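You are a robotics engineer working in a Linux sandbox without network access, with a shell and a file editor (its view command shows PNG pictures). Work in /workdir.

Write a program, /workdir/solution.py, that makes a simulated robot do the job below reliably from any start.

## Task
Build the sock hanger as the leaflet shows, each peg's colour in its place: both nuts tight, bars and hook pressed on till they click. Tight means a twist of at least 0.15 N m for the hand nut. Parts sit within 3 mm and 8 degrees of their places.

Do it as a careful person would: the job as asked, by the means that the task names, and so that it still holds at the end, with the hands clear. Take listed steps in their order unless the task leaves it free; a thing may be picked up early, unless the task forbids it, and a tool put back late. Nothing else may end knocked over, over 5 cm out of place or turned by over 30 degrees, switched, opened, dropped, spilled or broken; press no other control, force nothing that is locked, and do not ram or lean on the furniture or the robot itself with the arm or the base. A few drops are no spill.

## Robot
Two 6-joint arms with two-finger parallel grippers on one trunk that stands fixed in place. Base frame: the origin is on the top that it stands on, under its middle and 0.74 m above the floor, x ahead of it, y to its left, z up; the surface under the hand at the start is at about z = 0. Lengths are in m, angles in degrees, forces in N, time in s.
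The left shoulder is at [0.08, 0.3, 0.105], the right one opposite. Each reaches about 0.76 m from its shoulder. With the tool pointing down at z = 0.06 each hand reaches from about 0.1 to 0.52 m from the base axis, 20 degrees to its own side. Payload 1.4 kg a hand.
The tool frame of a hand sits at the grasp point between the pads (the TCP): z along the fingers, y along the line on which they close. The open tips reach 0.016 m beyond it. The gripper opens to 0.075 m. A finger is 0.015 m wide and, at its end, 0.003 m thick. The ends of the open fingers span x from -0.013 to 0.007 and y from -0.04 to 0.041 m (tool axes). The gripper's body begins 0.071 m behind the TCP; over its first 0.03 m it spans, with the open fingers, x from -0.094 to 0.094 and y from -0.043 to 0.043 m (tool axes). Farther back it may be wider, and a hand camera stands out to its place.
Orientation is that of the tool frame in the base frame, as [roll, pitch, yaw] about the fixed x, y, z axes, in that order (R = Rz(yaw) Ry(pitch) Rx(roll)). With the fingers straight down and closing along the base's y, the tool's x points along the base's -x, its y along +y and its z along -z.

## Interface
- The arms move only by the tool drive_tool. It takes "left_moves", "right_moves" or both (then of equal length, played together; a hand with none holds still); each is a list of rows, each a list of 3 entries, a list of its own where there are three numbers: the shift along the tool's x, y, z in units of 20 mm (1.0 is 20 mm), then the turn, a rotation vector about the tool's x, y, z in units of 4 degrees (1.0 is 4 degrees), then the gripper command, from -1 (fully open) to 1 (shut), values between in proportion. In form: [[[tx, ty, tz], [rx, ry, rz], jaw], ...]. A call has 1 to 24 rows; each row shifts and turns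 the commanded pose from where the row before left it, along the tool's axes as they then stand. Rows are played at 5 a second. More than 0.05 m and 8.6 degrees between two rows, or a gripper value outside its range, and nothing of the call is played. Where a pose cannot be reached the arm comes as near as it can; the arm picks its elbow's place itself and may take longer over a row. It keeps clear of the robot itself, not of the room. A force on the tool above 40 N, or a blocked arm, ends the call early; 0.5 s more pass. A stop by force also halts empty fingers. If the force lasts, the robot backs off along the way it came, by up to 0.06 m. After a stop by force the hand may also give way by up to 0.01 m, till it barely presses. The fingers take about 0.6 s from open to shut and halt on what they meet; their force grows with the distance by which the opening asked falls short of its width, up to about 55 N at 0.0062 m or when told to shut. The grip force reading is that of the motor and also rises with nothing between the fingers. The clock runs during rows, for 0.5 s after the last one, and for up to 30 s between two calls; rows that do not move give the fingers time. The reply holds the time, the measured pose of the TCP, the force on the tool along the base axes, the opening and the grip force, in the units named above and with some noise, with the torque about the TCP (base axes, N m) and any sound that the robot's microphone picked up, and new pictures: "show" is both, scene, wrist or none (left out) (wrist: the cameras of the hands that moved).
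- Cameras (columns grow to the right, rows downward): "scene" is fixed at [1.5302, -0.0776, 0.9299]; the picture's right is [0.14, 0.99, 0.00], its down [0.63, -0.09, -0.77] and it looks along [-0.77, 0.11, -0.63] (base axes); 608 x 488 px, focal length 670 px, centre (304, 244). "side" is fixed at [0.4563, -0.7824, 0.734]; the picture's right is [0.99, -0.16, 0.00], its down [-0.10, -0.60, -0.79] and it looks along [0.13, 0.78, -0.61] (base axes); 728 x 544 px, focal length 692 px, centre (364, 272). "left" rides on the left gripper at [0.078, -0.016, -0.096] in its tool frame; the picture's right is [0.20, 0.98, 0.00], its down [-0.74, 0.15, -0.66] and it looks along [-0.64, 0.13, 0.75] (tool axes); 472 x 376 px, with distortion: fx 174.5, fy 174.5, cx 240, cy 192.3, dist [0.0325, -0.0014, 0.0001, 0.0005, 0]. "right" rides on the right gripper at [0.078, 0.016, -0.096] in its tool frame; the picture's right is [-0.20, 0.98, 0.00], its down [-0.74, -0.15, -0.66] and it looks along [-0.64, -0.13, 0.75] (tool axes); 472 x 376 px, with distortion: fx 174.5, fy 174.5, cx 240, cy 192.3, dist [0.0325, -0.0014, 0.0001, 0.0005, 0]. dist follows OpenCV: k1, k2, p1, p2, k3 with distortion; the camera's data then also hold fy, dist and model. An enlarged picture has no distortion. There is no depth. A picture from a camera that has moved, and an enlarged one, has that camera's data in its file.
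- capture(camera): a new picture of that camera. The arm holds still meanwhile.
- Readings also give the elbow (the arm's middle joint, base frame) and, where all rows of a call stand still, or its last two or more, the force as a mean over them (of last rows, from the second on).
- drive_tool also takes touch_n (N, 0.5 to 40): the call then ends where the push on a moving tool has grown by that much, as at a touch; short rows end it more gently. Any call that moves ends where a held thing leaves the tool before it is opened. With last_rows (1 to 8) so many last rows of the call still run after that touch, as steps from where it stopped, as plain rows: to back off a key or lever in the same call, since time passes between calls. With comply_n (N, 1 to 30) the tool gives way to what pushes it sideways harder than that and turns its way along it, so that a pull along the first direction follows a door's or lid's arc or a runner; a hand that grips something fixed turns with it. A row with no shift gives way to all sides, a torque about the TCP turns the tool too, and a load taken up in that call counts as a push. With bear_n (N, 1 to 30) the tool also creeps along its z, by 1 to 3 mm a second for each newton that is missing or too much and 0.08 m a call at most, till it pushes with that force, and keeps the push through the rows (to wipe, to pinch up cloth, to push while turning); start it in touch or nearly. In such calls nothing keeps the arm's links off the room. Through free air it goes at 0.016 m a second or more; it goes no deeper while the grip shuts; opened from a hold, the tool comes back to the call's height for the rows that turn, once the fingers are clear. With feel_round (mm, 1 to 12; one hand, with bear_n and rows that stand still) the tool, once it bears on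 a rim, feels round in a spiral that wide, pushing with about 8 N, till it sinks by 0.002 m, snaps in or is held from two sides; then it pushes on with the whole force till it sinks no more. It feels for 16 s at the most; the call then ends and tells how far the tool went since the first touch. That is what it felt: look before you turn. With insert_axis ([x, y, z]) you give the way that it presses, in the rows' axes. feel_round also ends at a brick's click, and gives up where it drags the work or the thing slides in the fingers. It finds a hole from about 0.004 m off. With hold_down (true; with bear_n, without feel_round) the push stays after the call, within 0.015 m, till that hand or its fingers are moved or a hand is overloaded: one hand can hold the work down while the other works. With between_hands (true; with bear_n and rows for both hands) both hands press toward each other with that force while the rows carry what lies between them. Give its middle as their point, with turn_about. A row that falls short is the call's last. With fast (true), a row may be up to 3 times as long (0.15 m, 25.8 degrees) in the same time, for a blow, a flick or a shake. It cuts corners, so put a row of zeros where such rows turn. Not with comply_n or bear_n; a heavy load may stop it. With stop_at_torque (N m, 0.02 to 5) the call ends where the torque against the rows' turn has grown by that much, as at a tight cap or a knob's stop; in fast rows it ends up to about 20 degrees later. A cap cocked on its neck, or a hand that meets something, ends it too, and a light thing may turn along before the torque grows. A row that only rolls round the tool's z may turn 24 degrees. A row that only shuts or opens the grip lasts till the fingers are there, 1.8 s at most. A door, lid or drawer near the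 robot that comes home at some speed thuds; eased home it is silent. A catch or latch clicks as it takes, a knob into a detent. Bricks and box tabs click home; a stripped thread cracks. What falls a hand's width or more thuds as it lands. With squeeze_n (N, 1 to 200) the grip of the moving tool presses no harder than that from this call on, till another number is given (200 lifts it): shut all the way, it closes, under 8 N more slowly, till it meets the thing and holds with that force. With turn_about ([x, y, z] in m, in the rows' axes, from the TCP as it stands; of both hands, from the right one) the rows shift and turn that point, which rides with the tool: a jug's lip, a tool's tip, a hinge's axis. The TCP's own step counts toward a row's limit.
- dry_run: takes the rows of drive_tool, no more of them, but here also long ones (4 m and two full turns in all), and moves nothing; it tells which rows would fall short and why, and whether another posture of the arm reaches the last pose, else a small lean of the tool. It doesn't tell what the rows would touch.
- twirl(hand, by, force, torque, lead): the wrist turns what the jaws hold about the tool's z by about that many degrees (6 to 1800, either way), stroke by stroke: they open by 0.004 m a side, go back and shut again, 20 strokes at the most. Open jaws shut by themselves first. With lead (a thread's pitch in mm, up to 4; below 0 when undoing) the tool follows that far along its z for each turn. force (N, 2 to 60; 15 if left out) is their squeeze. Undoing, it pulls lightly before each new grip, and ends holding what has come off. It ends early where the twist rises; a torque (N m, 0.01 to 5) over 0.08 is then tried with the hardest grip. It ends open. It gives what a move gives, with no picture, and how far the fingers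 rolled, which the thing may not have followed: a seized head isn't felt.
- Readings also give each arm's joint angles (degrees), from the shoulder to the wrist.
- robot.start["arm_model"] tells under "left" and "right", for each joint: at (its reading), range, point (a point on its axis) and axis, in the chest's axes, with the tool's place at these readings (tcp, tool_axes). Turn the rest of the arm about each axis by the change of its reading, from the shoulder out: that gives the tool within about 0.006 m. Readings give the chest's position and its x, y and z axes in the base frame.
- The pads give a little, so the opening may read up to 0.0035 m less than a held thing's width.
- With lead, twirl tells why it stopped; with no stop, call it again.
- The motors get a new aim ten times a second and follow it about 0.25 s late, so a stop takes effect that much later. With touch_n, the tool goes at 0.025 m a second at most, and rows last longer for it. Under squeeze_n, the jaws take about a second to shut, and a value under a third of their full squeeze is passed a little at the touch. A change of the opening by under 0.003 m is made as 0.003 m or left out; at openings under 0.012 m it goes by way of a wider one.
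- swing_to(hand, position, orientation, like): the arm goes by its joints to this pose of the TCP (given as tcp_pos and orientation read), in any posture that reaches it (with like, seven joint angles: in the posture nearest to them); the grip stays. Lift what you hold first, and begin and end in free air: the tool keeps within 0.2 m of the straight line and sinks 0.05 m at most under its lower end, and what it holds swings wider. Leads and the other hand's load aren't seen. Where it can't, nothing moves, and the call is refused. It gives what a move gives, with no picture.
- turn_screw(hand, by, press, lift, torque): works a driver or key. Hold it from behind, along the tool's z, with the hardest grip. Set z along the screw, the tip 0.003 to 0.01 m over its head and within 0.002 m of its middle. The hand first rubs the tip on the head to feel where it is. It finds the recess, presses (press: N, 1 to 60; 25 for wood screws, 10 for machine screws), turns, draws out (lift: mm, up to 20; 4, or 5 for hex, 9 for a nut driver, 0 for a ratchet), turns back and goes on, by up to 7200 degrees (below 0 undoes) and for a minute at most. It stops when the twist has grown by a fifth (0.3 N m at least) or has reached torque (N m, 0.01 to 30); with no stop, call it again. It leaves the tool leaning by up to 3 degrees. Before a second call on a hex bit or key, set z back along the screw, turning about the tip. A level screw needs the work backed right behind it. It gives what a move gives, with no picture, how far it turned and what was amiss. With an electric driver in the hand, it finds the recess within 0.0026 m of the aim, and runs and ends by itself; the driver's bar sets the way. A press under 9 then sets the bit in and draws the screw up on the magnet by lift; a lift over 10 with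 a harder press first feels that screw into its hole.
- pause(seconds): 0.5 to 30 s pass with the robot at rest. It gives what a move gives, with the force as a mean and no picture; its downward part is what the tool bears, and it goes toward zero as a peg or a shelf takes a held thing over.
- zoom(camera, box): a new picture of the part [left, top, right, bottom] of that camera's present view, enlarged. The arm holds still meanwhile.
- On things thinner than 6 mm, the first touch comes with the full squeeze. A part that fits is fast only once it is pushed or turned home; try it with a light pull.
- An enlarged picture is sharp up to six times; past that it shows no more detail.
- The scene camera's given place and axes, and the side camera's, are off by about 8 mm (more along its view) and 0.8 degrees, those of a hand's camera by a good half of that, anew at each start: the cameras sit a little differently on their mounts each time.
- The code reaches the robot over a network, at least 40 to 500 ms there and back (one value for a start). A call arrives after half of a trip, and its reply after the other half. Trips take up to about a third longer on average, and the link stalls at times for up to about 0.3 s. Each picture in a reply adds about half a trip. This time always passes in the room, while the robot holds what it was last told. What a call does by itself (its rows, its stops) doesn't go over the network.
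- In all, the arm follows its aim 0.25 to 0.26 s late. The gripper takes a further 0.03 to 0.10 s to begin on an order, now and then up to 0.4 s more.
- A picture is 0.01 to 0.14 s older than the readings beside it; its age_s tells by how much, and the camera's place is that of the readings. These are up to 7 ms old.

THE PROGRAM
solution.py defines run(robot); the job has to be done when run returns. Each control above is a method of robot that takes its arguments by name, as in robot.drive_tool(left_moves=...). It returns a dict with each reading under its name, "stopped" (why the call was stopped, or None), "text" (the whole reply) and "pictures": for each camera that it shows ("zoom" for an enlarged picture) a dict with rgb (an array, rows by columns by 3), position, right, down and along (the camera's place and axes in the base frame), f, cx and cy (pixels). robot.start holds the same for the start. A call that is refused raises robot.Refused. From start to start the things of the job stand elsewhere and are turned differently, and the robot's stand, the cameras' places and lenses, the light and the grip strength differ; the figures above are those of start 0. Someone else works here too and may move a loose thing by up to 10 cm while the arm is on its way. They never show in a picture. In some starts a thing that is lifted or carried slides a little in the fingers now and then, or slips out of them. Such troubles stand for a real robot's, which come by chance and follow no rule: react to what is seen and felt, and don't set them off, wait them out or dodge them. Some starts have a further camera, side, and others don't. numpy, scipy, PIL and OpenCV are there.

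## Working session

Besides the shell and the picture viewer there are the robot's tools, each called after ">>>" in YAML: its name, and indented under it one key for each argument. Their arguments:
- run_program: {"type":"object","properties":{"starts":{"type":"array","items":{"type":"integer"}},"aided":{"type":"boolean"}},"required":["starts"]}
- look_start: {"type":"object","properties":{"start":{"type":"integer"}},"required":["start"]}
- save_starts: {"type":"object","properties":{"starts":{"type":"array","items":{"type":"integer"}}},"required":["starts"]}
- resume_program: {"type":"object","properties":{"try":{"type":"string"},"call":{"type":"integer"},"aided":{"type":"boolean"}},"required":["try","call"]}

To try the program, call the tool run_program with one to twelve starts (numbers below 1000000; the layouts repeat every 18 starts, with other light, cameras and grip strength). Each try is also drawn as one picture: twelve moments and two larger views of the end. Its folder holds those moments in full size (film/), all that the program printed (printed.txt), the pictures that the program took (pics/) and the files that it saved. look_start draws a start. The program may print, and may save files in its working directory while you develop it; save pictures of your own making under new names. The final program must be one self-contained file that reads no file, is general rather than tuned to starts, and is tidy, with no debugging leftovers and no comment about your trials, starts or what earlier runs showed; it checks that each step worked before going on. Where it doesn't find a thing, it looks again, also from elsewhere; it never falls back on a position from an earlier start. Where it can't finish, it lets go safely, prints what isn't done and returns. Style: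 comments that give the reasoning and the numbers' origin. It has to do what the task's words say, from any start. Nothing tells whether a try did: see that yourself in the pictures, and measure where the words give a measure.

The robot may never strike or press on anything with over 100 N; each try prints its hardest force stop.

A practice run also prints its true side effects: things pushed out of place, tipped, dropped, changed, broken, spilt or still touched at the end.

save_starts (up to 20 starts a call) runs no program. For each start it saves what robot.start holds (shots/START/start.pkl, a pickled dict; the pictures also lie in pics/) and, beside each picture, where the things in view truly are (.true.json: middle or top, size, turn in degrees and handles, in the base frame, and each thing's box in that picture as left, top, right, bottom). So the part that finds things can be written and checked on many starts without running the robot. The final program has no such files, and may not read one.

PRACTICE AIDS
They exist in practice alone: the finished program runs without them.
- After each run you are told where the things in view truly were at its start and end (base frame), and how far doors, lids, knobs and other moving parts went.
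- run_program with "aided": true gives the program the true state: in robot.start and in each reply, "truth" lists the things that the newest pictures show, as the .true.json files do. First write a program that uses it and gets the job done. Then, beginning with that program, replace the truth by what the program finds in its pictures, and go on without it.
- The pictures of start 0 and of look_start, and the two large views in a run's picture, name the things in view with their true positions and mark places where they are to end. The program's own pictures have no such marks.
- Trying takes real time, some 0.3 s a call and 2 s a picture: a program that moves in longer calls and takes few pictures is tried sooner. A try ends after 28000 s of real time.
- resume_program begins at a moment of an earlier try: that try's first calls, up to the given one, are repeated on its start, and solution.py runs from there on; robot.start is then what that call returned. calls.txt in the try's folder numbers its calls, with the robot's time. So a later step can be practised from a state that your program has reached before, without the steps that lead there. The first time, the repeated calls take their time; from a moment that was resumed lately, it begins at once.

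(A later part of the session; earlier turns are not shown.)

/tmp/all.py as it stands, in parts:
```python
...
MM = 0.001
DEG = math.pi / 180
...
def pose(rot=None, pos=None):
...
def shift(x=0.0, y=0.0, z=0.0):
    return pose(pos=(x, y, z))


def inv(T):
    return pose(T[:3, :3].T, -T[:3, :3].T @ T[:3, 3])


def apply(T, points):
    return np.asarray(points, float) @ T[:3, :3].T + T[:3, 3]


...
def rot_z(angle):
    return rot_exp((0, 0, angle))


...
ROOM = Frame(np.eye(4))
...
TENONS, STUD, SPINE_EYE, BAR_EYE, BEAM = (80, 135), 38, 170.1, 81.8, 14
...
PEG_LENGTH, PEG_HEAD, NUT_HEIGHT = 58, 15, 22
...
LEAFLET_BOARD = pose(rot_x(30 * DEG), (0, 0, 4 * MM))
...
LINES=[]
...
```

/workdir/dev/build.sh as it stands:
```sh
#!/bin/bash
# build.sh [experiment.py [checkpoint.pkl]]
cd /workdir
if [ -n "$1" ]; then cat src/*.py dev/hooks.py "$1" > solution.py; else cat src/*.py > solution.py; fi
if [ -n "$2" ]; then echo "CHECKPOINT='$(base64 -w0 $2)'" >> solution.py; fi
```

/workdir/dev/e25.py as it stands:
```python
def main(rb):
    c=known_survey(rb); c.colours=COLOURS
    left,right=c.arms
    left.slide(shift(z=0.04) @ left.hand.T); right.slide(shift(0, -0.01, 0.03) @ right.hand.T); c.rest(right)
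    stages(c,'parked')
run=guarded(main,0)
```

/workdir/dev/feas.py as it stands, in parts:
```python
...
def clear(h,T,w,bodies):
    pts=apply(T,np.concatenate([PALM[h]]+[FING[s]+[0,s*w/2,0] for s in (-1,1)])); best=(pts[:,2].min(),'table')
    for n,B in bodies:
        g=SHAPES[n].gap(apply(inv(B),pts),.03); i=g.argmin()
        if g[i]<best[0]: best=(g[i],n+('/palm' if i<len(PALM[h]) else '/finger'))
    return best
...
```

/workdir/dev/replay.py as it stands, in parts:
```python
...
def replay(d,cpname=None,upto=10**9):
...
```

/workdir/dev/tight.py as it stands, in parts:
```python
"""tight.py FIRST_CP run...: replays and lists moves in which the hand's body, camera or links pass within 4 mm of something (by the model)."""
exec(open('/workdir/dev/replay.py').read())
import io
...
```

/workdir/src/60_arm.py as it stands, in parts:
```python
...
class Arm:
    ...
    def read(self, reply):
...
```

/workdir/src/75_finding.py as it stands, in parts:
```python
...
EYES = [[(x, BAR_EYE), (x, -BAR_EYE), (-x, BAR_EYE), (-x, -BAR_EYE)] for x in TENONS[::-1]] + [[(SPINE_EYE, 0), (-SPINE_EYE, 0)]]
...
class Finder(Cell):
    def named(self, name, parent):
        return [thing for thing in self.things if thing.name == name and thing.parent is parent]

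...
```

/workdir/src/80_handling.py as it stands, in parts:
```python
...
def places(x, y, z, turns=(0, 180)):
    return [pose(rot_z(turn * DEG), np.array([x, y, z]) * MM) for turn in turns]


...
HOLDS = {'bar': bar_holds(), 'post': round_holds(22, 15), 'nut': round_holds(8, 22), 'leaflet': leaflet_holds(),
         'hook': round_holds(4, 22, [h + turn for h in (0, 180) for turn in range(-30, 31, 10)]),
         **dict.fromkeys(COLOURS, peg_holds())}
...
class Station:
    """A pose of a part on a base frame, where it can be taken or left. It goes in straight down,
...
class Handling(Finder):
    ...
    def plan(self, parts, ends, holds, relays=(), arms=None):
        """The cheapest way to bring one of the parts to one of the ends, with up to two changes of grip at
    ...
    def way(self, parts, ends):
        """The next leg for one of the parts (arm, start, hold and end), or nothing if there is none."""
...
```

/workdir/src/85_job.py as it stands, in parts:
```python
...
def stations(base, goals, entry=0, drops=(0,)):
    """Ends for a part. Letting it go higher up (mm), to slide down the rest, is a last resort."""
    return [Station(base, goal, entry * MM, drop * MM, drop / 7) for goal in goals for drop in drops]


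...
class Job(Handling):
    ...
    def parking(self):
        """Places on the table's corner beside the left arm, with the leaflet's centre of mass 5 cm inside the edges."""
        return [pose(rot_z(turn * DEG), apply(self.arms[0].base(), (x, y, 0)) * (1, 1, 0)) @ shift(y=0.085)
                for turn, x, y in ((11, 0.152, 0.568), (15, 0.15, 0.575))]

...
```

```bash
cd /workdir && export OMP_NUM_THREADS=1 OPENBLAS_NUM_THREADS=1 && cat > /tmp/a.py <<'E'
exec(open('/workdir/dev/replay.py').read())
c=replay('044_start3','over'); arm=c.arms[0]
for yaw in (56,50,43,36,30,65,75,85):
    com=apply(c.leaflet.T,(0,-.085,0)); c.leaflet.T=pose(rot_z((yaw-45)*DEG),com)@shift(y=.085)
    ends=[Station(ROOM,c.leaflet_home,0.045)]; relays=[Station(ROOM,T,0.045) for T in c.parking()]
    LINES.clear(); t=time.time(); w=c.plan([c.leaflet],ends,HOLDS['leaflet'],arms=[arm])
    if len(w)==1: w=c.plan([c.leaflet],ends,HOLDS['leaflet'],relays,[arm])
    print(yaw,round(time.time()-t,1),LINES[-1:] and LINES[-1][10:230], len(w)>1 and (inv(LEAFLET_BOARD)@w[3].T)[0,3].round(2))
for s in (1,2,3,5,8,9,10,13,14,15,17):
    c=replay(f'044_start{s}','read'); arm=c.arms[0]; LINES.clear()
    w=c.plan([c.leaflet],[Station(ROOM,T,0.045,cost=2*r) for r,T in enumerate(c.parking())],HOLDS['leaflet'],arms=[arm]); a=LINES[-1].split('plan')[1]+str((inv(LEAFLET_BOARD)@w[3].T)[0,3].round(2))
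    c=replay(f'044_start{s}','blue'); x,y=EYES[1][0]
    base=min(c.bars,key=lambda bar:abs(bar.T[0,3]-x*MM)); ends=stations(base,places(0,y*np.sign(base.T[0,0]),BEAM),PEG_LENGTH,(4,11,18,25))
    LINES.clear(); t=time.time(); c.way(c.named('yellow',c.tray),ends); print(s,round(time.time()-t,1),LINES[-1].split('plan')[1].replace('.0,',',').replace('.0]',']')[:250], '|', a.replace('.0,',',').replace('.0]',']')[8:70],a[-5:])
E
python3 /tmp/a.py 2>&1 | tail -22 | cut -c1-330 & (cd /workdir; dev/build.sh dev/e25.py; python3 dev/mock.py 2 2>&1 | tail -3; grep -c TROUBLE /tmp/trace.txt; grep "route cpu\|noroute" /tmp/trace.txt); wait
```

```text
56 0.2 lan leaflet 1.5 82 [('left', [-757.0, 181.0, 0.0], (71, 67), 99), ('left', [-59.0, -158.0, 0.0], (71, 8), 49)] 0.01
50 0.1 lan leaflet 2.3 68 [('left', [-752.0, 188.0, 0.0], (74, 60), 100), ('left', [-59.0, -158.0, 0.0], (74, 6), 47)] 0.04
43 0.1 lan leaflet 10.4 74 [('left', [-745.0, 196.0, 0.0], (74, 53), 98), ('left', [-59.0, -158.0, 0.0], (74, 6), 34)] 0.07
36 0.3 lan leaflet 5.7 130 [('left', [-737.0, 203.0, 0.0], (47, 69), 84), ('left', [-754.0, 181.0, 0.0], (47, 93), 76), ('left', [-754.0, 181.0, 0.0], (71, 71), 94), ('left', [-59.0, -158.0, 0.0], (71, 8), 52)] 0.05
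30 0.2 [] False
65 0.2 lan leaflet 1.0 58 [('left', [-763.0, 169.0, 0.0], (74, 75), 107), ('left', [-59.0, -158.0, 0.0], (74, 6), 59)] 0.0
75 0.1 lan leaflet 1.0 48 [('left', [-768.0, 155.0, 0.0], (74, 85), 112), ('left', [-59.0, -158.0, 0.0], (74, 6), 59)] 0.0
85 0.1 lan leaflet 1.0 48 [('left', [-770.0, 141.0, 0.0], (74, 95), 113), ('left', [-59.0, -158.0, 0.0], (74, 6), 59)] 0.0
1 0.9  yellow 8.6 249 [('left', [-272, 46, 76], (77, -1), 137), ('left', [81, 81, 106], (76, -1), 61)] |  7.8 78 [('left', [-111, -197, 0], (71, 24), 25), ('left', [-7 ]0.02
2 1.1  yellow 9.2 327 [('left', [-272, 46, 76], (77, 1), 139), ('left', [80, 81, 106], (76, 0), 64)] |  2.0 44 [('left', [-79, -176, 0], (74, 18), 46), ('left', [-72 ]0.02
3 1.0  yellow 7.1 303 [('right', [-272, -92, 76], (56, 89), 95), ('right', [79, 80, 121], (57, 89), 32)] |  1.2 58 [('left', [-63, -166, -0], (66, 11), 50), ('left', [-7 )]0.0
5 1.0  yellow 7.9 304 [('left', [-272, 46, 76], (77, -1), 138), ('left', [80, 81, 108], (77, -1), 66)] |  1.4 56 [('left', [-74, -165, 0], (69, 15), 48), ('left', [-72 ]0.01
8 1.1  yellow 7.4 337 [('right', [-272, -92, 76], (56, 89), 94), ('right', [79, 81, 120], (56, 89), 32)] |  1.4 56 [('left', [-72, -174, -0], (71, 12), 54), ('left', [-7 ]0.01
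9 1.0  yellow 8.8 321 [('left', [-272, 46, 76], (80, -1), 142), ('left', [79, 82, 106], (80, -1), 68)] |  0.9 48 [('left', [-67, -164, -0], (64, 8), 54), ('left', [-72 )]0.0
10 1.0  yellow 8.5 309 [('left', [-272, 46, 76], (77, 0), 138), ('left', [80, 81, 106], (77, -1), 67)] |  1.1 62 [('left', [-74, -167, -0], (64, 12), 49), ('left', [-7 )]0.0
13 0.9  yellow 7.9 303 [('right', [-272, -92, 76], (59, 89), 97), ('right', [80, 82, 129], (60, 89), 35)] |  1.2 62 [('left', [-85, -164, -0], (69, 10), 58), ('left', [-7 ]0.01
14 0.9  yellow 9.9 297 [('left', [-272, 46, 76], (77, -1), 139), ('left', [80, 84, 98], (76, -4), 68)] |  1.6 44 [('left', [-87, -178, 0], (74, 16), 51), ('left', [-71 ]0.01
15 1.0  yellow 8.2 328 [('right', [-272, -92, 76], (59, 89), 97), ('right', [80, 81, 127], (59, 89), 34)] |  1.3 62 [('left', [-87, -171, -0], (71, 12), 57), ('left', [-7 ]0.01
17 1.1  yellow 8.1 338 [('right', [-272, -92, 76], (59, 89), 98), ('right', [79, 83, 126], (59, 89), 34)] |  1.2 60 [('left', [-62, -169, -0], (69, 8), 57), ('left', [-73 ]0.01
[681 717s] checkpoint end
[681 717s] cpu 1
mock ok: calls 681 pictures 278 time 717 cpu 129.9
0
[15 20s] route cpu 4.0
[616 646s] route cpu 13.7
```

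```bash
cd /workdir && ls && wc -l src/* && cat dev/build.sh && cat dev/e28.py
```

```text
dev
pics
runs
shots
solution.py
src
start0
view
   102 src/10_math.py
   137 src/20_shape.py
   316 src/30_vision.py
    96 src/40_kinematics.py
   132 src/50_things.py
   317 src/60_arm.py
   224 src/70_cell.py
   490 src/75_finding.py
   638 src/80_handling.py
   281 src/85_job.py
  2733 total
#!/bin/bash
# build.sh [experiment.py [checkpoint.pkl]]
cd /workdir
if [ -n "$1" ]; then cat src/*.py dev/hooks.py "$1" > solution.py; else cat src/*.py > solution.py; fi
if [ -n "$2" ]; then echo "CHECKPOINT='$(base64 -w0 $2)'" >> solution.py; fi
def main(rb):
    c=Job(rb); rb.cell=c
    stages(c)
run=guarded(main,2)
```

```bash
cd /workdir
cp -r src dev/src_045 && dev/build.sh dev/e28.py && python3 -c "import ast;ast.parse(open('solution.py').read())" && cat src/10_math.py src/20_shape.py src/40_kinematics.py src/50_things.py
```

```text
import contextlib
import itertools
import math

import cv2
import numpy as np
from scipy.linalg import block_diag
from scipy.spatial.transform import Rotation

MM = 0.001
DEG = math.pi / 180
UP = np.array([0.0, 0.0, 1.0])


# ---------------------------------------------------------------- poses

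def pose(rot=None, pos=None):
    out = np.eye(4)
    if rot is not None:
        out[:3, :3] = rot
    if pos is not None:
        out[:3, 3] = pos
    return out


def shift(x=0.0, y=0.0, z=0.0):
    return pose(pos=(x, y, z))


def inv(T):
    return pose(T[:3, :3].T, -T[:3, :3].T @ T[:3, 3])


def apply(T, points):
    return np.asarray(points, float) @ T[:3, :3].T + T[:3, 3]


def rot_exp(vector):
    return cv2.Rodrigues(np.asarray(vector, float))[0]


def rot_log(rot):
    return Rotation.from_matrix(rot).as_rotvec()


def rot_x(angle):
    return rot_exp((angle, 0, 0))


def rot_y(angle):
    return rot_exp((0, angle, 0))


def rot_z(angle):
    return rot_exp((0, 0, angle))


def step_pose(T, step):
    """T shifted by step[:3] and turned by step[3:], both along its own axes."""
    return T @ pose(rot_exp(step[3:]), step[:3])


def pose_step(A, B):
    """The step that step_pose needs to get from A to B."""
    D = inv(A) @ B
    return np.r_[D[:3, 3], rot_log(D[:3, :3])]


def blend(A, B, part):
    return step_pose(A, part * pose_step(A, B))


def yaw_of(T):
    return math.atan2(T[1, 0], T[0, 0])


def lean_of(T):
    return math.acos(np.clip(T[2, 2], -1, 1))


def wrap(angle, period=2 * math.pi):
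    return (angle + period / 2) % period - period / 2


def unit(vectors):
    return vectors / np.maximum(np.linalg.norm(vectors, axis=-1, keepdims=True), 1e-12)


def best_of(entries):
    return max(entries, key=lambda entry: entry[0])


def spread(shift_mm, turn_deg):
    """Covariance of a pose from standard deviations (one number, or one per axis)."""
    return np.diag(np.r_[np.broadcast_to(shift_mm, 3) * MM, np.broadcast_to(turn_deg, 3) * DEG] ** 2)


def standing(shift_mm, turn_deg):
    """Covariance of the pose of a thing that stands on a level surface."""
    return spread((shift_mm, shift_mm, 0.01), (0.01, 0.01, turn_deg))



# ---------------------------------------------------------------- shapes

# Surface colours as the cameras show them in even light (RGB).
PAINT = {'mat': (69, 70, 74), 'table': (195, 192, 184), 'white': (215, 215, 218),
         'teal': (45, 145, 145), 'wood': (165, 122, 72), 'orange': (215, 130, 45),
         'brass': (170, 135, 40), 'grey': (126, 129, 136), 'blue': (40, 95, 190),
         'yellow': (195, 168, 40), 'red': (180, 42, 46), 'black': (26, 26, 27),
         'steel': (105, 105, 108), 'hole': (35, 25, 20), 'paper': (205, 203, 200),
         'clear': (0, 0, 0)}  # clear things are in the arms' way, but hide nothing
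PAINTS = list(PAINT)


class Solid:
    """A convex piece between two like polygons, with its edges rounded by `r`.
    `lines` says which edges are looked for in pictures: all, the outline or none."""

    def __init__(self, low, high, paint, r=0.0, lines='all'):
        low, high = np.asarray(low, float), np.asarray(high, float)
        n, nxt = len(low), np.roll(np.arange(len(low)), -1)
        self.corners = np.r_[low, high]
        middle = self.corners.mean(0)
        normals = unit(np.r_[np.cross(high[nxt] - low, high - low[nxt]),
                             [np.cross(ring - middle, ring[nxt] - middle).sum(0) for ring in (low, high)]])
        centres = np.r_[(low + low[nxt] + high + high[nxt]) / 4, [low.mean(0), high.mean(0)]]
        normals *= np.sign(np.sum(normals * (centres - middle), 1))[:, None]
        self.planes = np.c_[normals, (self.corners @ normals.T).max(0) + r]
        sides = normals[:n]
        self.a, self.b = np.r_[low, high, low[nxt]], np.r_[low[nxt], high[nxt], high[nxt]]
        self.n1 = np.r_[sides, sides, sides]
        self.n2 = np.r_[np.tile(normals[n], (n, 1)), np.tile(normals[n + 1], (n, 1)), sides[nxt]]
        self.ball = np.r_[middle, np.linalg.norm(self.corners - middle, axis=1).max() + r]
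        self.paint, self.r, self.lines = PAINTS.index(paint), r, lines


def oblong(x, y, z):
    return [(x[0], y[0], z), (x[1], y[0], z), (x[1], y[1], z), (x[0], y[1], z)]


def about(middle, width):
    return middle - width / 2, middle + width / 2


def box(x, y, z, paint, r=0.0, lines='all'):
    """A box over the given ranges (mm)."""
    x, y, z = (np.array([min(span) + r, max(span) - r]) * MM for span in (x, y, z))
    return Solid(oblong(x, y, z[0]), oblong(x, y, z[1]), paint, r * MM, lines)


def taper(x0, y0, z0, x1, y1, z1, paint, lines='all'):
    """A piece that runs from one oblong to another (mm)."""
    return Solid(np.array(oblong(x0, y0, z0)) * MM, np.array(oblong(x1, y1, z1)) * MM, paint, 0.0, lines)


def rod(a, b, radius, paint, end_radius=None, sides=20, lines='all'):
    """A round piece from point a to point b (mm)."""
    a, b = np.array(a, float), np.array(b, float)
    axis = unit(b - a)
    e1 = unit(np.cross(axis, (0.0, 1.0, 0.0) if abs(axis[1]) < 0.9 else (1.0, 0.0, 0.0)))
    angles = np.arange(sides) * 2 * math.pi / sides
    ring = np.outer(np.cos(angles), e1) + np.outer(np.sin(angles), np.cross(axis, e1))
    ring *= 2 / (1 + math.cos(math.pi / sides))
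    return Solid((a + radius * ring) * MM, (b + (end_radius or radius) * ring) * MM, paint, 0.0, lines)


class Shape:
    """Solids gathered into arrays, for casting rays, measuring gaps and drawing edges."""

    def __init__(self, solids):
        self.solids = solids
        most = max(len(s.planes) for s in solids)
        self.planes = np.array([s.planes[np.arange(most) % len(s.planes)] for s in solids])
        self.balls = np.array([s.ball for s in solids])
        self.paints = np.array([s.paint for s in solids])
        self.a, self.b, self.n1, self.n2 = (np.concatenate([getattr(s, key) for s in solids])
                                            for key in ('a', 'b', 'n1', 'n2'))
        self.owner = np.concatenate([np.full(len(s.a), i) for i, s in enumerate(solids)])
        self.r = np.array([s.r for s in solids])[self.owner]
        lines = np.array([s.lines for s in solids])[self.owner]
        self.drawn = lines != 'none'
        self.sharp = (lines == 'all') & (np.sum(self.n1 * self.n2, 1) < math.cos(35 * DEG))
        self.corners = np.concatenate([s.corners for s in solids])
        self.low, self.high = self.corners.min(0) - self.r.max(), self.corners.max(0) + self.r.max()
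        self.middle, self.radius = (self.low + self.high) / 2, np.linalg.norm(self.high - self.low) / 2

    def cast(self, origin, rays, skip=None):
        """Distance to, and paint of, the first solid on each unit ray (inf and -1 for none)."""
        to_ball = self.balls[:, :3] - origin
        along = rays @ to_ball.T
        near = (np.sum(to_ball ** 2, 1) - along ** 2 < self.balls[:, 3] ** 2) & (along > -self.balls[:, 3])
        near &= self.paints != PAINTS.index('clear')
        if skip is not None:
            near[np.arange(len(rays)), skip] = False
        ray, solid = np.nonzero(near)
        room = (self.planes[:, :, 3] - self.planes[:, :, :3] @ origin)[solid]
        rate = np.einsum('kpi,ki->kp', self.planes[solid, :, :3], rays[ray])
        at = room / np.where(np.abs(rate) < 1e-9, 1e-9, rate)
        enter = np.where(rate <= -1e-9, at, -np.inf).max(1)
        hit = (enter < np.where(rate > -1e-9, at, np.inf).min(1)) & (enter > 0)
        order = np.argsort(-enter[hit])
        distance, paint = np.full(len(rays), np.inf), np.full(len(rays), -1)
        distance[ray[hit][order]] = enter[hit][order]
        paint[ray[hit][order]] = self.paints[solid[hit][order]]
        return distance, paint

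    def gap(self, points, reach=0.05):
        """Distance of each point from the shape, somewhat short near corners; `reach` at most."""
        flat = points.reshape(-1, 3)
        out = np.full(len(flat), reach)
        close = np.nonzero(np.all((flat > self.low - reach) & (flat < self.high + reach), 1))[0]
        flat = flat[close].T
        for solid in self.solids if len(close) else ():
            out[close] = np.minimum(out[close], (solid.planes[:, :3] @ flat - solid.planes[:, 3:]).max(0))
        return out.reshape(points.shape[:-1])

    def lowest(self, up):
        """The height of the lowest point along a direction."""
        return min((solid.corners @ up).min() - solid.r for solid in self.solids)

    def skin(self, spacing):
        """Points on the surface, about `spacing` apart, the corners among them."""
        points = []
        for solid in self.solids:
            low, high = np.split(solid.corners, 2)
            count = int(np.linalg.norm(high - low, axis=1).max() / spacing) + 2
            rings = [low + t * (high - low) for t in np.linspace(0, 1, count)]
            for cap in (low, high):
                count = int(np.linalg.norm(cap - cap.mean(0), axis=1).max() / spacing) + 2
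                rings += [cap.mean(0) + t * (cap - cap.mean(0)) for t in np.linspace(0, 1, count)[:-1]]
            for ring in rings:
                for a, b in zip(ring, np.roll(ring, 1, 0)):
                    points.append(np.linspace(a, b, int(np.linalg.norm(b - a) / spacing) + 1, endpoint=False))
        points = np.concatenate(points)
        points = points[np.argsort(-np.linalg.norm(points - self.middle, axis=1))]
        points = points[self.gap(points) > -self.r.max() - 0.5 * MM]
        return points[np.unique(np.floor(points / (0.8 * spacing)), axis=0, return_index=True)[1]]



# ---------------------------------------------------------------- kinematics

# Link lengths (m), worked out from the joint axes in arm_model.
SHOULDER, UPPER_ARM, FOREARM, WRIST = 0.02, 0.264, 0.25224, 0.0739
FOREARM_BEND = 13.76 * DEG
TCP_FROM_WRIST = np.array([0.044, 0.0, 0.1664])


def turns(axis, angles):
    """Rotation matrices about x, y or z (0, 1, 2) for an array of angles."""
    out = np.zeros(np.shape(angles) + (3, 3))
    i, j = (axis + 1) % 3, (axis + 2) % 3
    out[..., axis, axis] = 1
    out[..., i, i] = out[..., j, j] = np.cos(angles)
    out[..., j, i], out[..., i, j] = np.sin(angles), -np.sin(angles)
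    return out


def poses(rot, pos):
    rot, pos = np.asarray(rot), np.asarray(pos, float)
    out = np.zeros(np.broadcast_shapes(rot.shape[:-2], pos.shape[:-1]) + (4, 4))
    out[..., :3, :3], out[..., :3, 3], out[..., 3, 3] = rot, pos, 1
    return out


def pointing(heading, tilt, roll=0.0):
    """Tool axes for fingers that lean out of the vertical by `tilt`, toward `heading`."""
    return turns(2, heading) @ turns(1, np.pi - np.asarray(tilt)) @ turns(2, roll)


def crook(q):
    """How far the elbow is from straight."""
    return q[..., 2] - FOREARM_BEND


class Kinematics:
    """Joint vectors hold the six real joints (radians): swing, shoulder, elbow, wrist pitch,
    wrist yaw and roll, signed alike for both arms. All methods take batches."""

    REAL = [0, 1, 3, 4, 5, 6]
    ZERO = np.array([0, 0, 0, 0, 90, 0])

    def __init__(self, model, chest):
        mirror = np.sign(model['axis'][0][2])
        self.signs = np.array([mirror, 1, 1, 1, mirror, mirror])
        self.base = np.add(chest, [*model['point'][0][:2], model['point'][1][2]]).round(3)
        self.low, self.high = np.sort([self.from_reading(side) for side in np.transpose(model['range'])], 0)

    def from_reading(self, angles):
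        return (np.asarray(angles, float)[self.REAL] - self.ZERO) * self.signs * DEG

    def to_reading(self, q):
        return np.insert(q / DEG * self.signs + self.ZERO, 2, 0.0).tolist()

    def chain(self, q):
        """The tool's pose, a point on each joint's axis, and each axis."""
        q = np.moveaxis(np.asarray(q, float), -1, 0)
        swing = turns(2, q[0])
        links = [swing @ turns(1, a) for a in (q[1], q[1] + q[2] - FOREARM_BEND, q[1] + q[2] + q[3])]
        points = [self.base + 0 * swing[..., 0], self.base + SHOULDER * swing[..., 0]]
        for link, length in zip(links, (UPPER_ARM, FOREARM, WRIST)):
            points.append(points[-1] + length * link[..., 2])
        rot = links[2] @ turns(0, q[4]) @ turns(2, q[5])
        axes = [swing[..., 2]] + 3 * [swing[..., 1]] + [links[2][..., 0], rot[..., 2]]
        return poses(rot, points[-1] + rot @ TCP_FROM_WRIST), np.stack(points + points[-1:], -2), np.stack(axes, -2)

    def tool(self, q):
        return self.chain(q)[0]

    def jacobian(self, q, point=None):
        """Shift of a point on the tool (the TCP if left out) and turn, per radian of each joint."""
        T, points, axes = self.chain(q)
        return np.r_[np.cross(axes, (T[:3, 3] if point is None else point) - points).T, axes.T]

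    def joints(self, T):
        """The elbow-up posture for a tool pose; NaN where the arm is too short."""
        rot = T[..., :3, :3]
        wrist = T[..., :3, 3] - rot @ TCP_FROM_WRIST - self.base
        swing = np.arctan2(wrist[..., 1], wrist[..., 0])
        rot = turns(2, -swing) @ rot
        pitch = np.arctan2(rot[..., 0, 2], rot[..., 2, 2]) % (2 * math.pi)
        yaw, roll = -np.arcsin(np.clip(rot[..., 1, 2], -1, 1)), np.arctan2(rot[..., 1, 0], rot[..., 1, 1])
        out = np.hypot(wrist[..., 0], wrist[..., 1]) - SHOULDER - WRIST * np.sin(pitch)
        up = wrist[..., 2] - WRIST * np.cos(pitch)
        cosine = (out ** 2 + up ** 2 - UPPER_ARM ** 2 - FOREARM ** 2) / (2 * UPPER_ARM * FOREARM)
        bend = np.arccos(np.where(np.abs(cosine) < 1, cosine, np.nan))
        shoulder = np.arctan2(out, up) - np.arctan2(FOREARM * np.sin(bend), UPPER_ARM + FOREARM * np.cos(bend))
        elbow = bend + FOREARM_BEND
        return np.stack([swing, shoulder, elbow, pitch - shoulder - elbow, yaw, roll], -1)

    def margin(self, q):
        """How far the nearest joint is from its stop, a straight elbow counted as one (radians)."""
        room = np.minimum(np.minimum(q - self.low, self.high - q).min(-1), crook(q) - 12 * DEG)
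        return np.nan_to_num(room, nan=-1.0)


# ---------------------------------------------------------------- the things and the hand

# All sizes are in mm, measured on enlarged pictures. In the frames of the tray (the mat with
# its wooden holders) and of the spine, x runs along the spine, from the racks to the rails.
SPINE_TOP, MAT_TOP, RACK_TOP, RAIL_TOP = 88, 8, 76, 20
TENONS, STUD, SPINE_EYE, BAR_EYE, BEAM = (80, 135), 38, 170.1, 81.8, 14
TENON_HEIGHT, STUD_HEIGHT, PLATE, COLUMN_TOP, POST_TOP = 10, 24, 7, 46, 59
PEG_LENGTH, PEG_HEAD, NUT_HEIGHT = 58, 15, 22
RACK_ROWS, RACK_PITCH = (-228, -272), 46
COLOURS = ('blue', 'yellow', 'red')  # the pegs go by these names


def eye(x, y, z, wall, paint):
    return [box(x, (y[0], y[0] + wall), z, paint, 0.7), box(x, (y[1] - wall, y[1]), z, paint, 0.7),
            box((x[0], x[0] + wall), y, z, paint, 0.7), box((x[1] - wall, x[1]), y, z, paint, 0.7)]


def hole(x, z, radius):
    return rod((x, 0, z - 0.1), (x, 0, z + 0.02), radius, 'hole', lines='outline')


def tray_shape():
    solids = [box(about(0, 740), about(0, 255), (-3, MAT_TOP), 'mat', 3.5),
              box((-600, 470), (-450, 190), (-5, 0), 'table', lines='none')]
    for side in (-1, 1):
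        block = about(side * 107.5, 16.2)
        solids += [box(block, about(0, 40.2), (MAT_TOP, SPINE_TOP - BEAM), 'wood', 0.5),
                   box(block, (10.35, 20.1), (71, 84), 'wood', 0.5), box(block, (-20.1, -10.35), (71, 84), 'wood', 0.5),
                   box((211.7, 358), about(side * 45, 10.6), (MAT_TOP, RAIL_TOP), 'wood', 0.5)]
        solids += [box(about(x, 20), (side * 118, side * 109.8), (MAT_TOP, 74), 'wood', 0.5) for x in RACK_ROWS]
    return Shape(solids + [box(about(x, 20.2), about(0, 236), (68, RACK_TOP), 'wood', 0.5) for x in RACK_ROWS])


def spine_shape():
    solids = [box(about(0, 323), about(0, 20.6), (-BEAM, 0), 'white', 1.9)]
    for side in (-1, 1):
        solids += eye(about(side * SPINE_EYE, 19.4), about(0, 25.4), (-BEAM, 0), 3.7, 'white')
        x = side * STUD
        solids += [rod((x, 0, 0), (x, 0, 22.2), 2.9, 'brass'), rod((x, 0, 22.2), (x, 0, STUD_HEIGHT), 2.9, 'brass', 2)]
        for x in side * np.array(TENONS):
            solids += [box(about(x, 8), about(0, 8), (-1, 8), 'white', lines='outline'),
                       taper(about(x, 8), about(0, 8), 8, about(x, 6.3), about(0, 6.3), TENON_HEIGHT, 'white')]
    return Shape(solids)


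def bar_shape():
    solids = [box(about(0, 12.9), about(0, 140), (0, BEAM), 'teal', 1.6),
              box(about(0, 17), about(0, 16.3), (0, BEAM), 'teal', 0.7)]
    for side in (-1, 1):
        solids += eye(about(0, 19.7), about(side * BAR_EYE, 25.7), (0, BEAM), 4, 'teal')
    return Shape(solids)


def peg_shape(paint):
    widths = [(17.3, 0), (17.3, 16.7), (11.4, 34.8), (13.15, 42.2), (7.65, PEG_LENGTH)]
    return Shape([box(about(0, 13.7), about(0, 23.6), (0, PEG_HEAD), paint, 1.8)] +
                 [taper(about(0, 10.3), about(0, w0), -z0, about(0, 10.3), about(0, w1), -z1, paint)
                  for (w0, z0), (w1, z1) in zip(widths, widths[1:])])


def nut_shape():
    return Shape([rod((0, 0, 0), (0, 0, 7), 7.1, 'steel'), rod((0, 0, 7), (0, 0, 21), 11, 'orange', sides=24),
                  rod((0, 0, 21), (0, 0, NUT_HEIGHT), 11, 'orange', 10.2, sides=24), hole(0, NUT_HEIGHT, 3)])


def post_shape():
    return Shape([box(about(0, 100), about(0, 22.2), (0, PLATE), 'grey', 0.5),
                  rod((0, 0, PLATE), (0, 0, COLUMN_TOP), 7.5, 'grey'), rod((0, 0, COLUMN_TOP), (0, 0, 57.5), 5, 'grey'),
                  rod((0, 0, 57.5), (0, 0, POST_TOP), 5, 'grey', 4.1), hole(-STUD, PLATE, 3.4), hole(STUD, PLATE, 3.4)])


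def hook_shape():
    bend = [(19.2 * math.cos(a), 0, 58.4 + 19.2 * math.sin(a)) for a in np.linspace(239.5, -21, 11) * DEG]
    wire = [(0, 0, 20.5), (0, 0, 33.2)] + bend
    return Shape([rod((0, 0, 0), (0, 0, 20.5), 11, 'white')] +
                 [rod(a, b, 4, 'white', sides=12, lines='outline') for a, b in zip(wire, wire[1:])])


# The leaflet's frame lies under the middle of its front edge, with y to the reader.
LEAFLET_WIDTH, LEAFLET_SLOPE, LEAFLET_DEPTH, BOARD = 423, 301, 191, 3
LEAFLET_BOARD = pose(rot_x(30 * DEG), (0, 0, 4 * MM))


def leaflet_shape():
    board = box(about(0, LEAFLET_WIDTH), (-BOARD, 0), (0, LEAFLET_SLOPE), 'paper')
    return Shape([Solid(*np.split(apply(LEAFLET_BOARD, board.corners), 2), 'paper', lines='outline'),
                  box(about(0, 420), (-LEAFLET_DEPTH, -3), (0, 4), 'paper', lines='outline'),
                  *(taper(about(x, 3), (-182, -4), 4, about(x, 3), about(-117, 3), 196, 'paper', 'none') for x in (-130, 130))])


SHAPES = {'tray': tray_shape(), 'spine': spine_shape(), 'bar': bar_shape(), 'nut': nut_shape(),
          'post': post_shape(), 'hook': hook_shape(), 'leaflet': leaflet_shape(),
          **{paint: peg_shape(paint) for paint in COLOURS}}
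SKINS = {name: shape.skin(0.03 if name == 'leaflet' else 0.008) for name, shape in SHAPES.items() if name != 'tray'}

# Sections of a finger along the tool's z: z, both ends in x, inner and outer face from the pad.
FINGER = [(13, -5.2, 6, 0.1, 2.1), (11, -7.3, 6.4, 0.2, 2.4), (-3, -19.8, 6.4, 0.4, 4.6),
          (-17, -32.5, 6.6, 1.2, 7.7), (-31, -44.5, 6.5, 2, 13.9), (-45, -61.6, 7, 3.3, 19.6),
          (-58, -95, 5, 4, 28), (-69, -95, 5, 4, 28)]
TIP, FULL_OPENING = 16, 75 * MM  # the tips touch things a little beyond where they are seen to end


def finger_shape(side):
    rings = [np.array(oblong((x0, x1), (side * y0, side * y1), z)) * MM for z, x0, x1, y0, y1 in FINGER]
    return Shape([Solid(a, b, 'black', lines='outline' if b[0, 2] > -50 * MM else 'none')
                  for a, b in zip(rings, rings[1:])])


def palm_shape(mount):
    """The gripper's body, and the camera on its stalk: a 20 mm cube just behind the lens."""
    cube = box(about(0, 21), about(0, 21), about(-15.5, 21), 'black').corners
    return Shape([box((-95, 7), about(0, 90), (-88, -67), 'black', lines='none'),
                  rod((-44, 0, -88), (-44, 0, -195), 28.2, 'black', lines='outline'),
                  rod((-20, 0, -116), apply(mount, cube.mean(0)) / MM, 6, 'clear', sides=4, lines='none'),
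                  Solid(*np.split(apply(mount, cube), 2), 'clear', lines='none')])


FINGER_SHAPES = {side: finger_shape(side) for side in (-1, 1)}
FINGER_SKINS = {side: np.r_[FINGER_SHAPES[side].skin(11 * MM),
                            np.array([(x, side * y, TIP) for x in (-5, 6) for y in (0, 3)]) * MM] for side in (-1, 1)}

# The arm's three links and its foot as round bars, and the post between the arms.
LINK_RADIUS = 0.046
LINK_SHAPES = [Shape([rod((0, 0, -30), (0, 0, length / MM + 30), LINK_RADIUS / MM, 'white', sides=8, lines='none')])
               for length in (UPPER_ARM, FOREARM, WRIST)]
FOOT_SHAPE = Shape([rod((0, 0, -105), (0, 0, 0), 42, 'black', sides=8, lines='none'),
                    box(about(0, 70.6), about(0, 200), (-105, -103), 'black', lines='outline'),
                    box(about(0, 76), about(0, 204), (-105, -35), 'clear', lines='none')])
TRUNK_SHAPE = Shape([rod((0, 0, z0), (0, 0, z1), r0, 'black', r1, sides=12, lines='none')
                     for z0, z1, r0, r1 in ((0, 50, 51, 51), (50, 115, 46, 27), (115, 900, 22, 22))])
```

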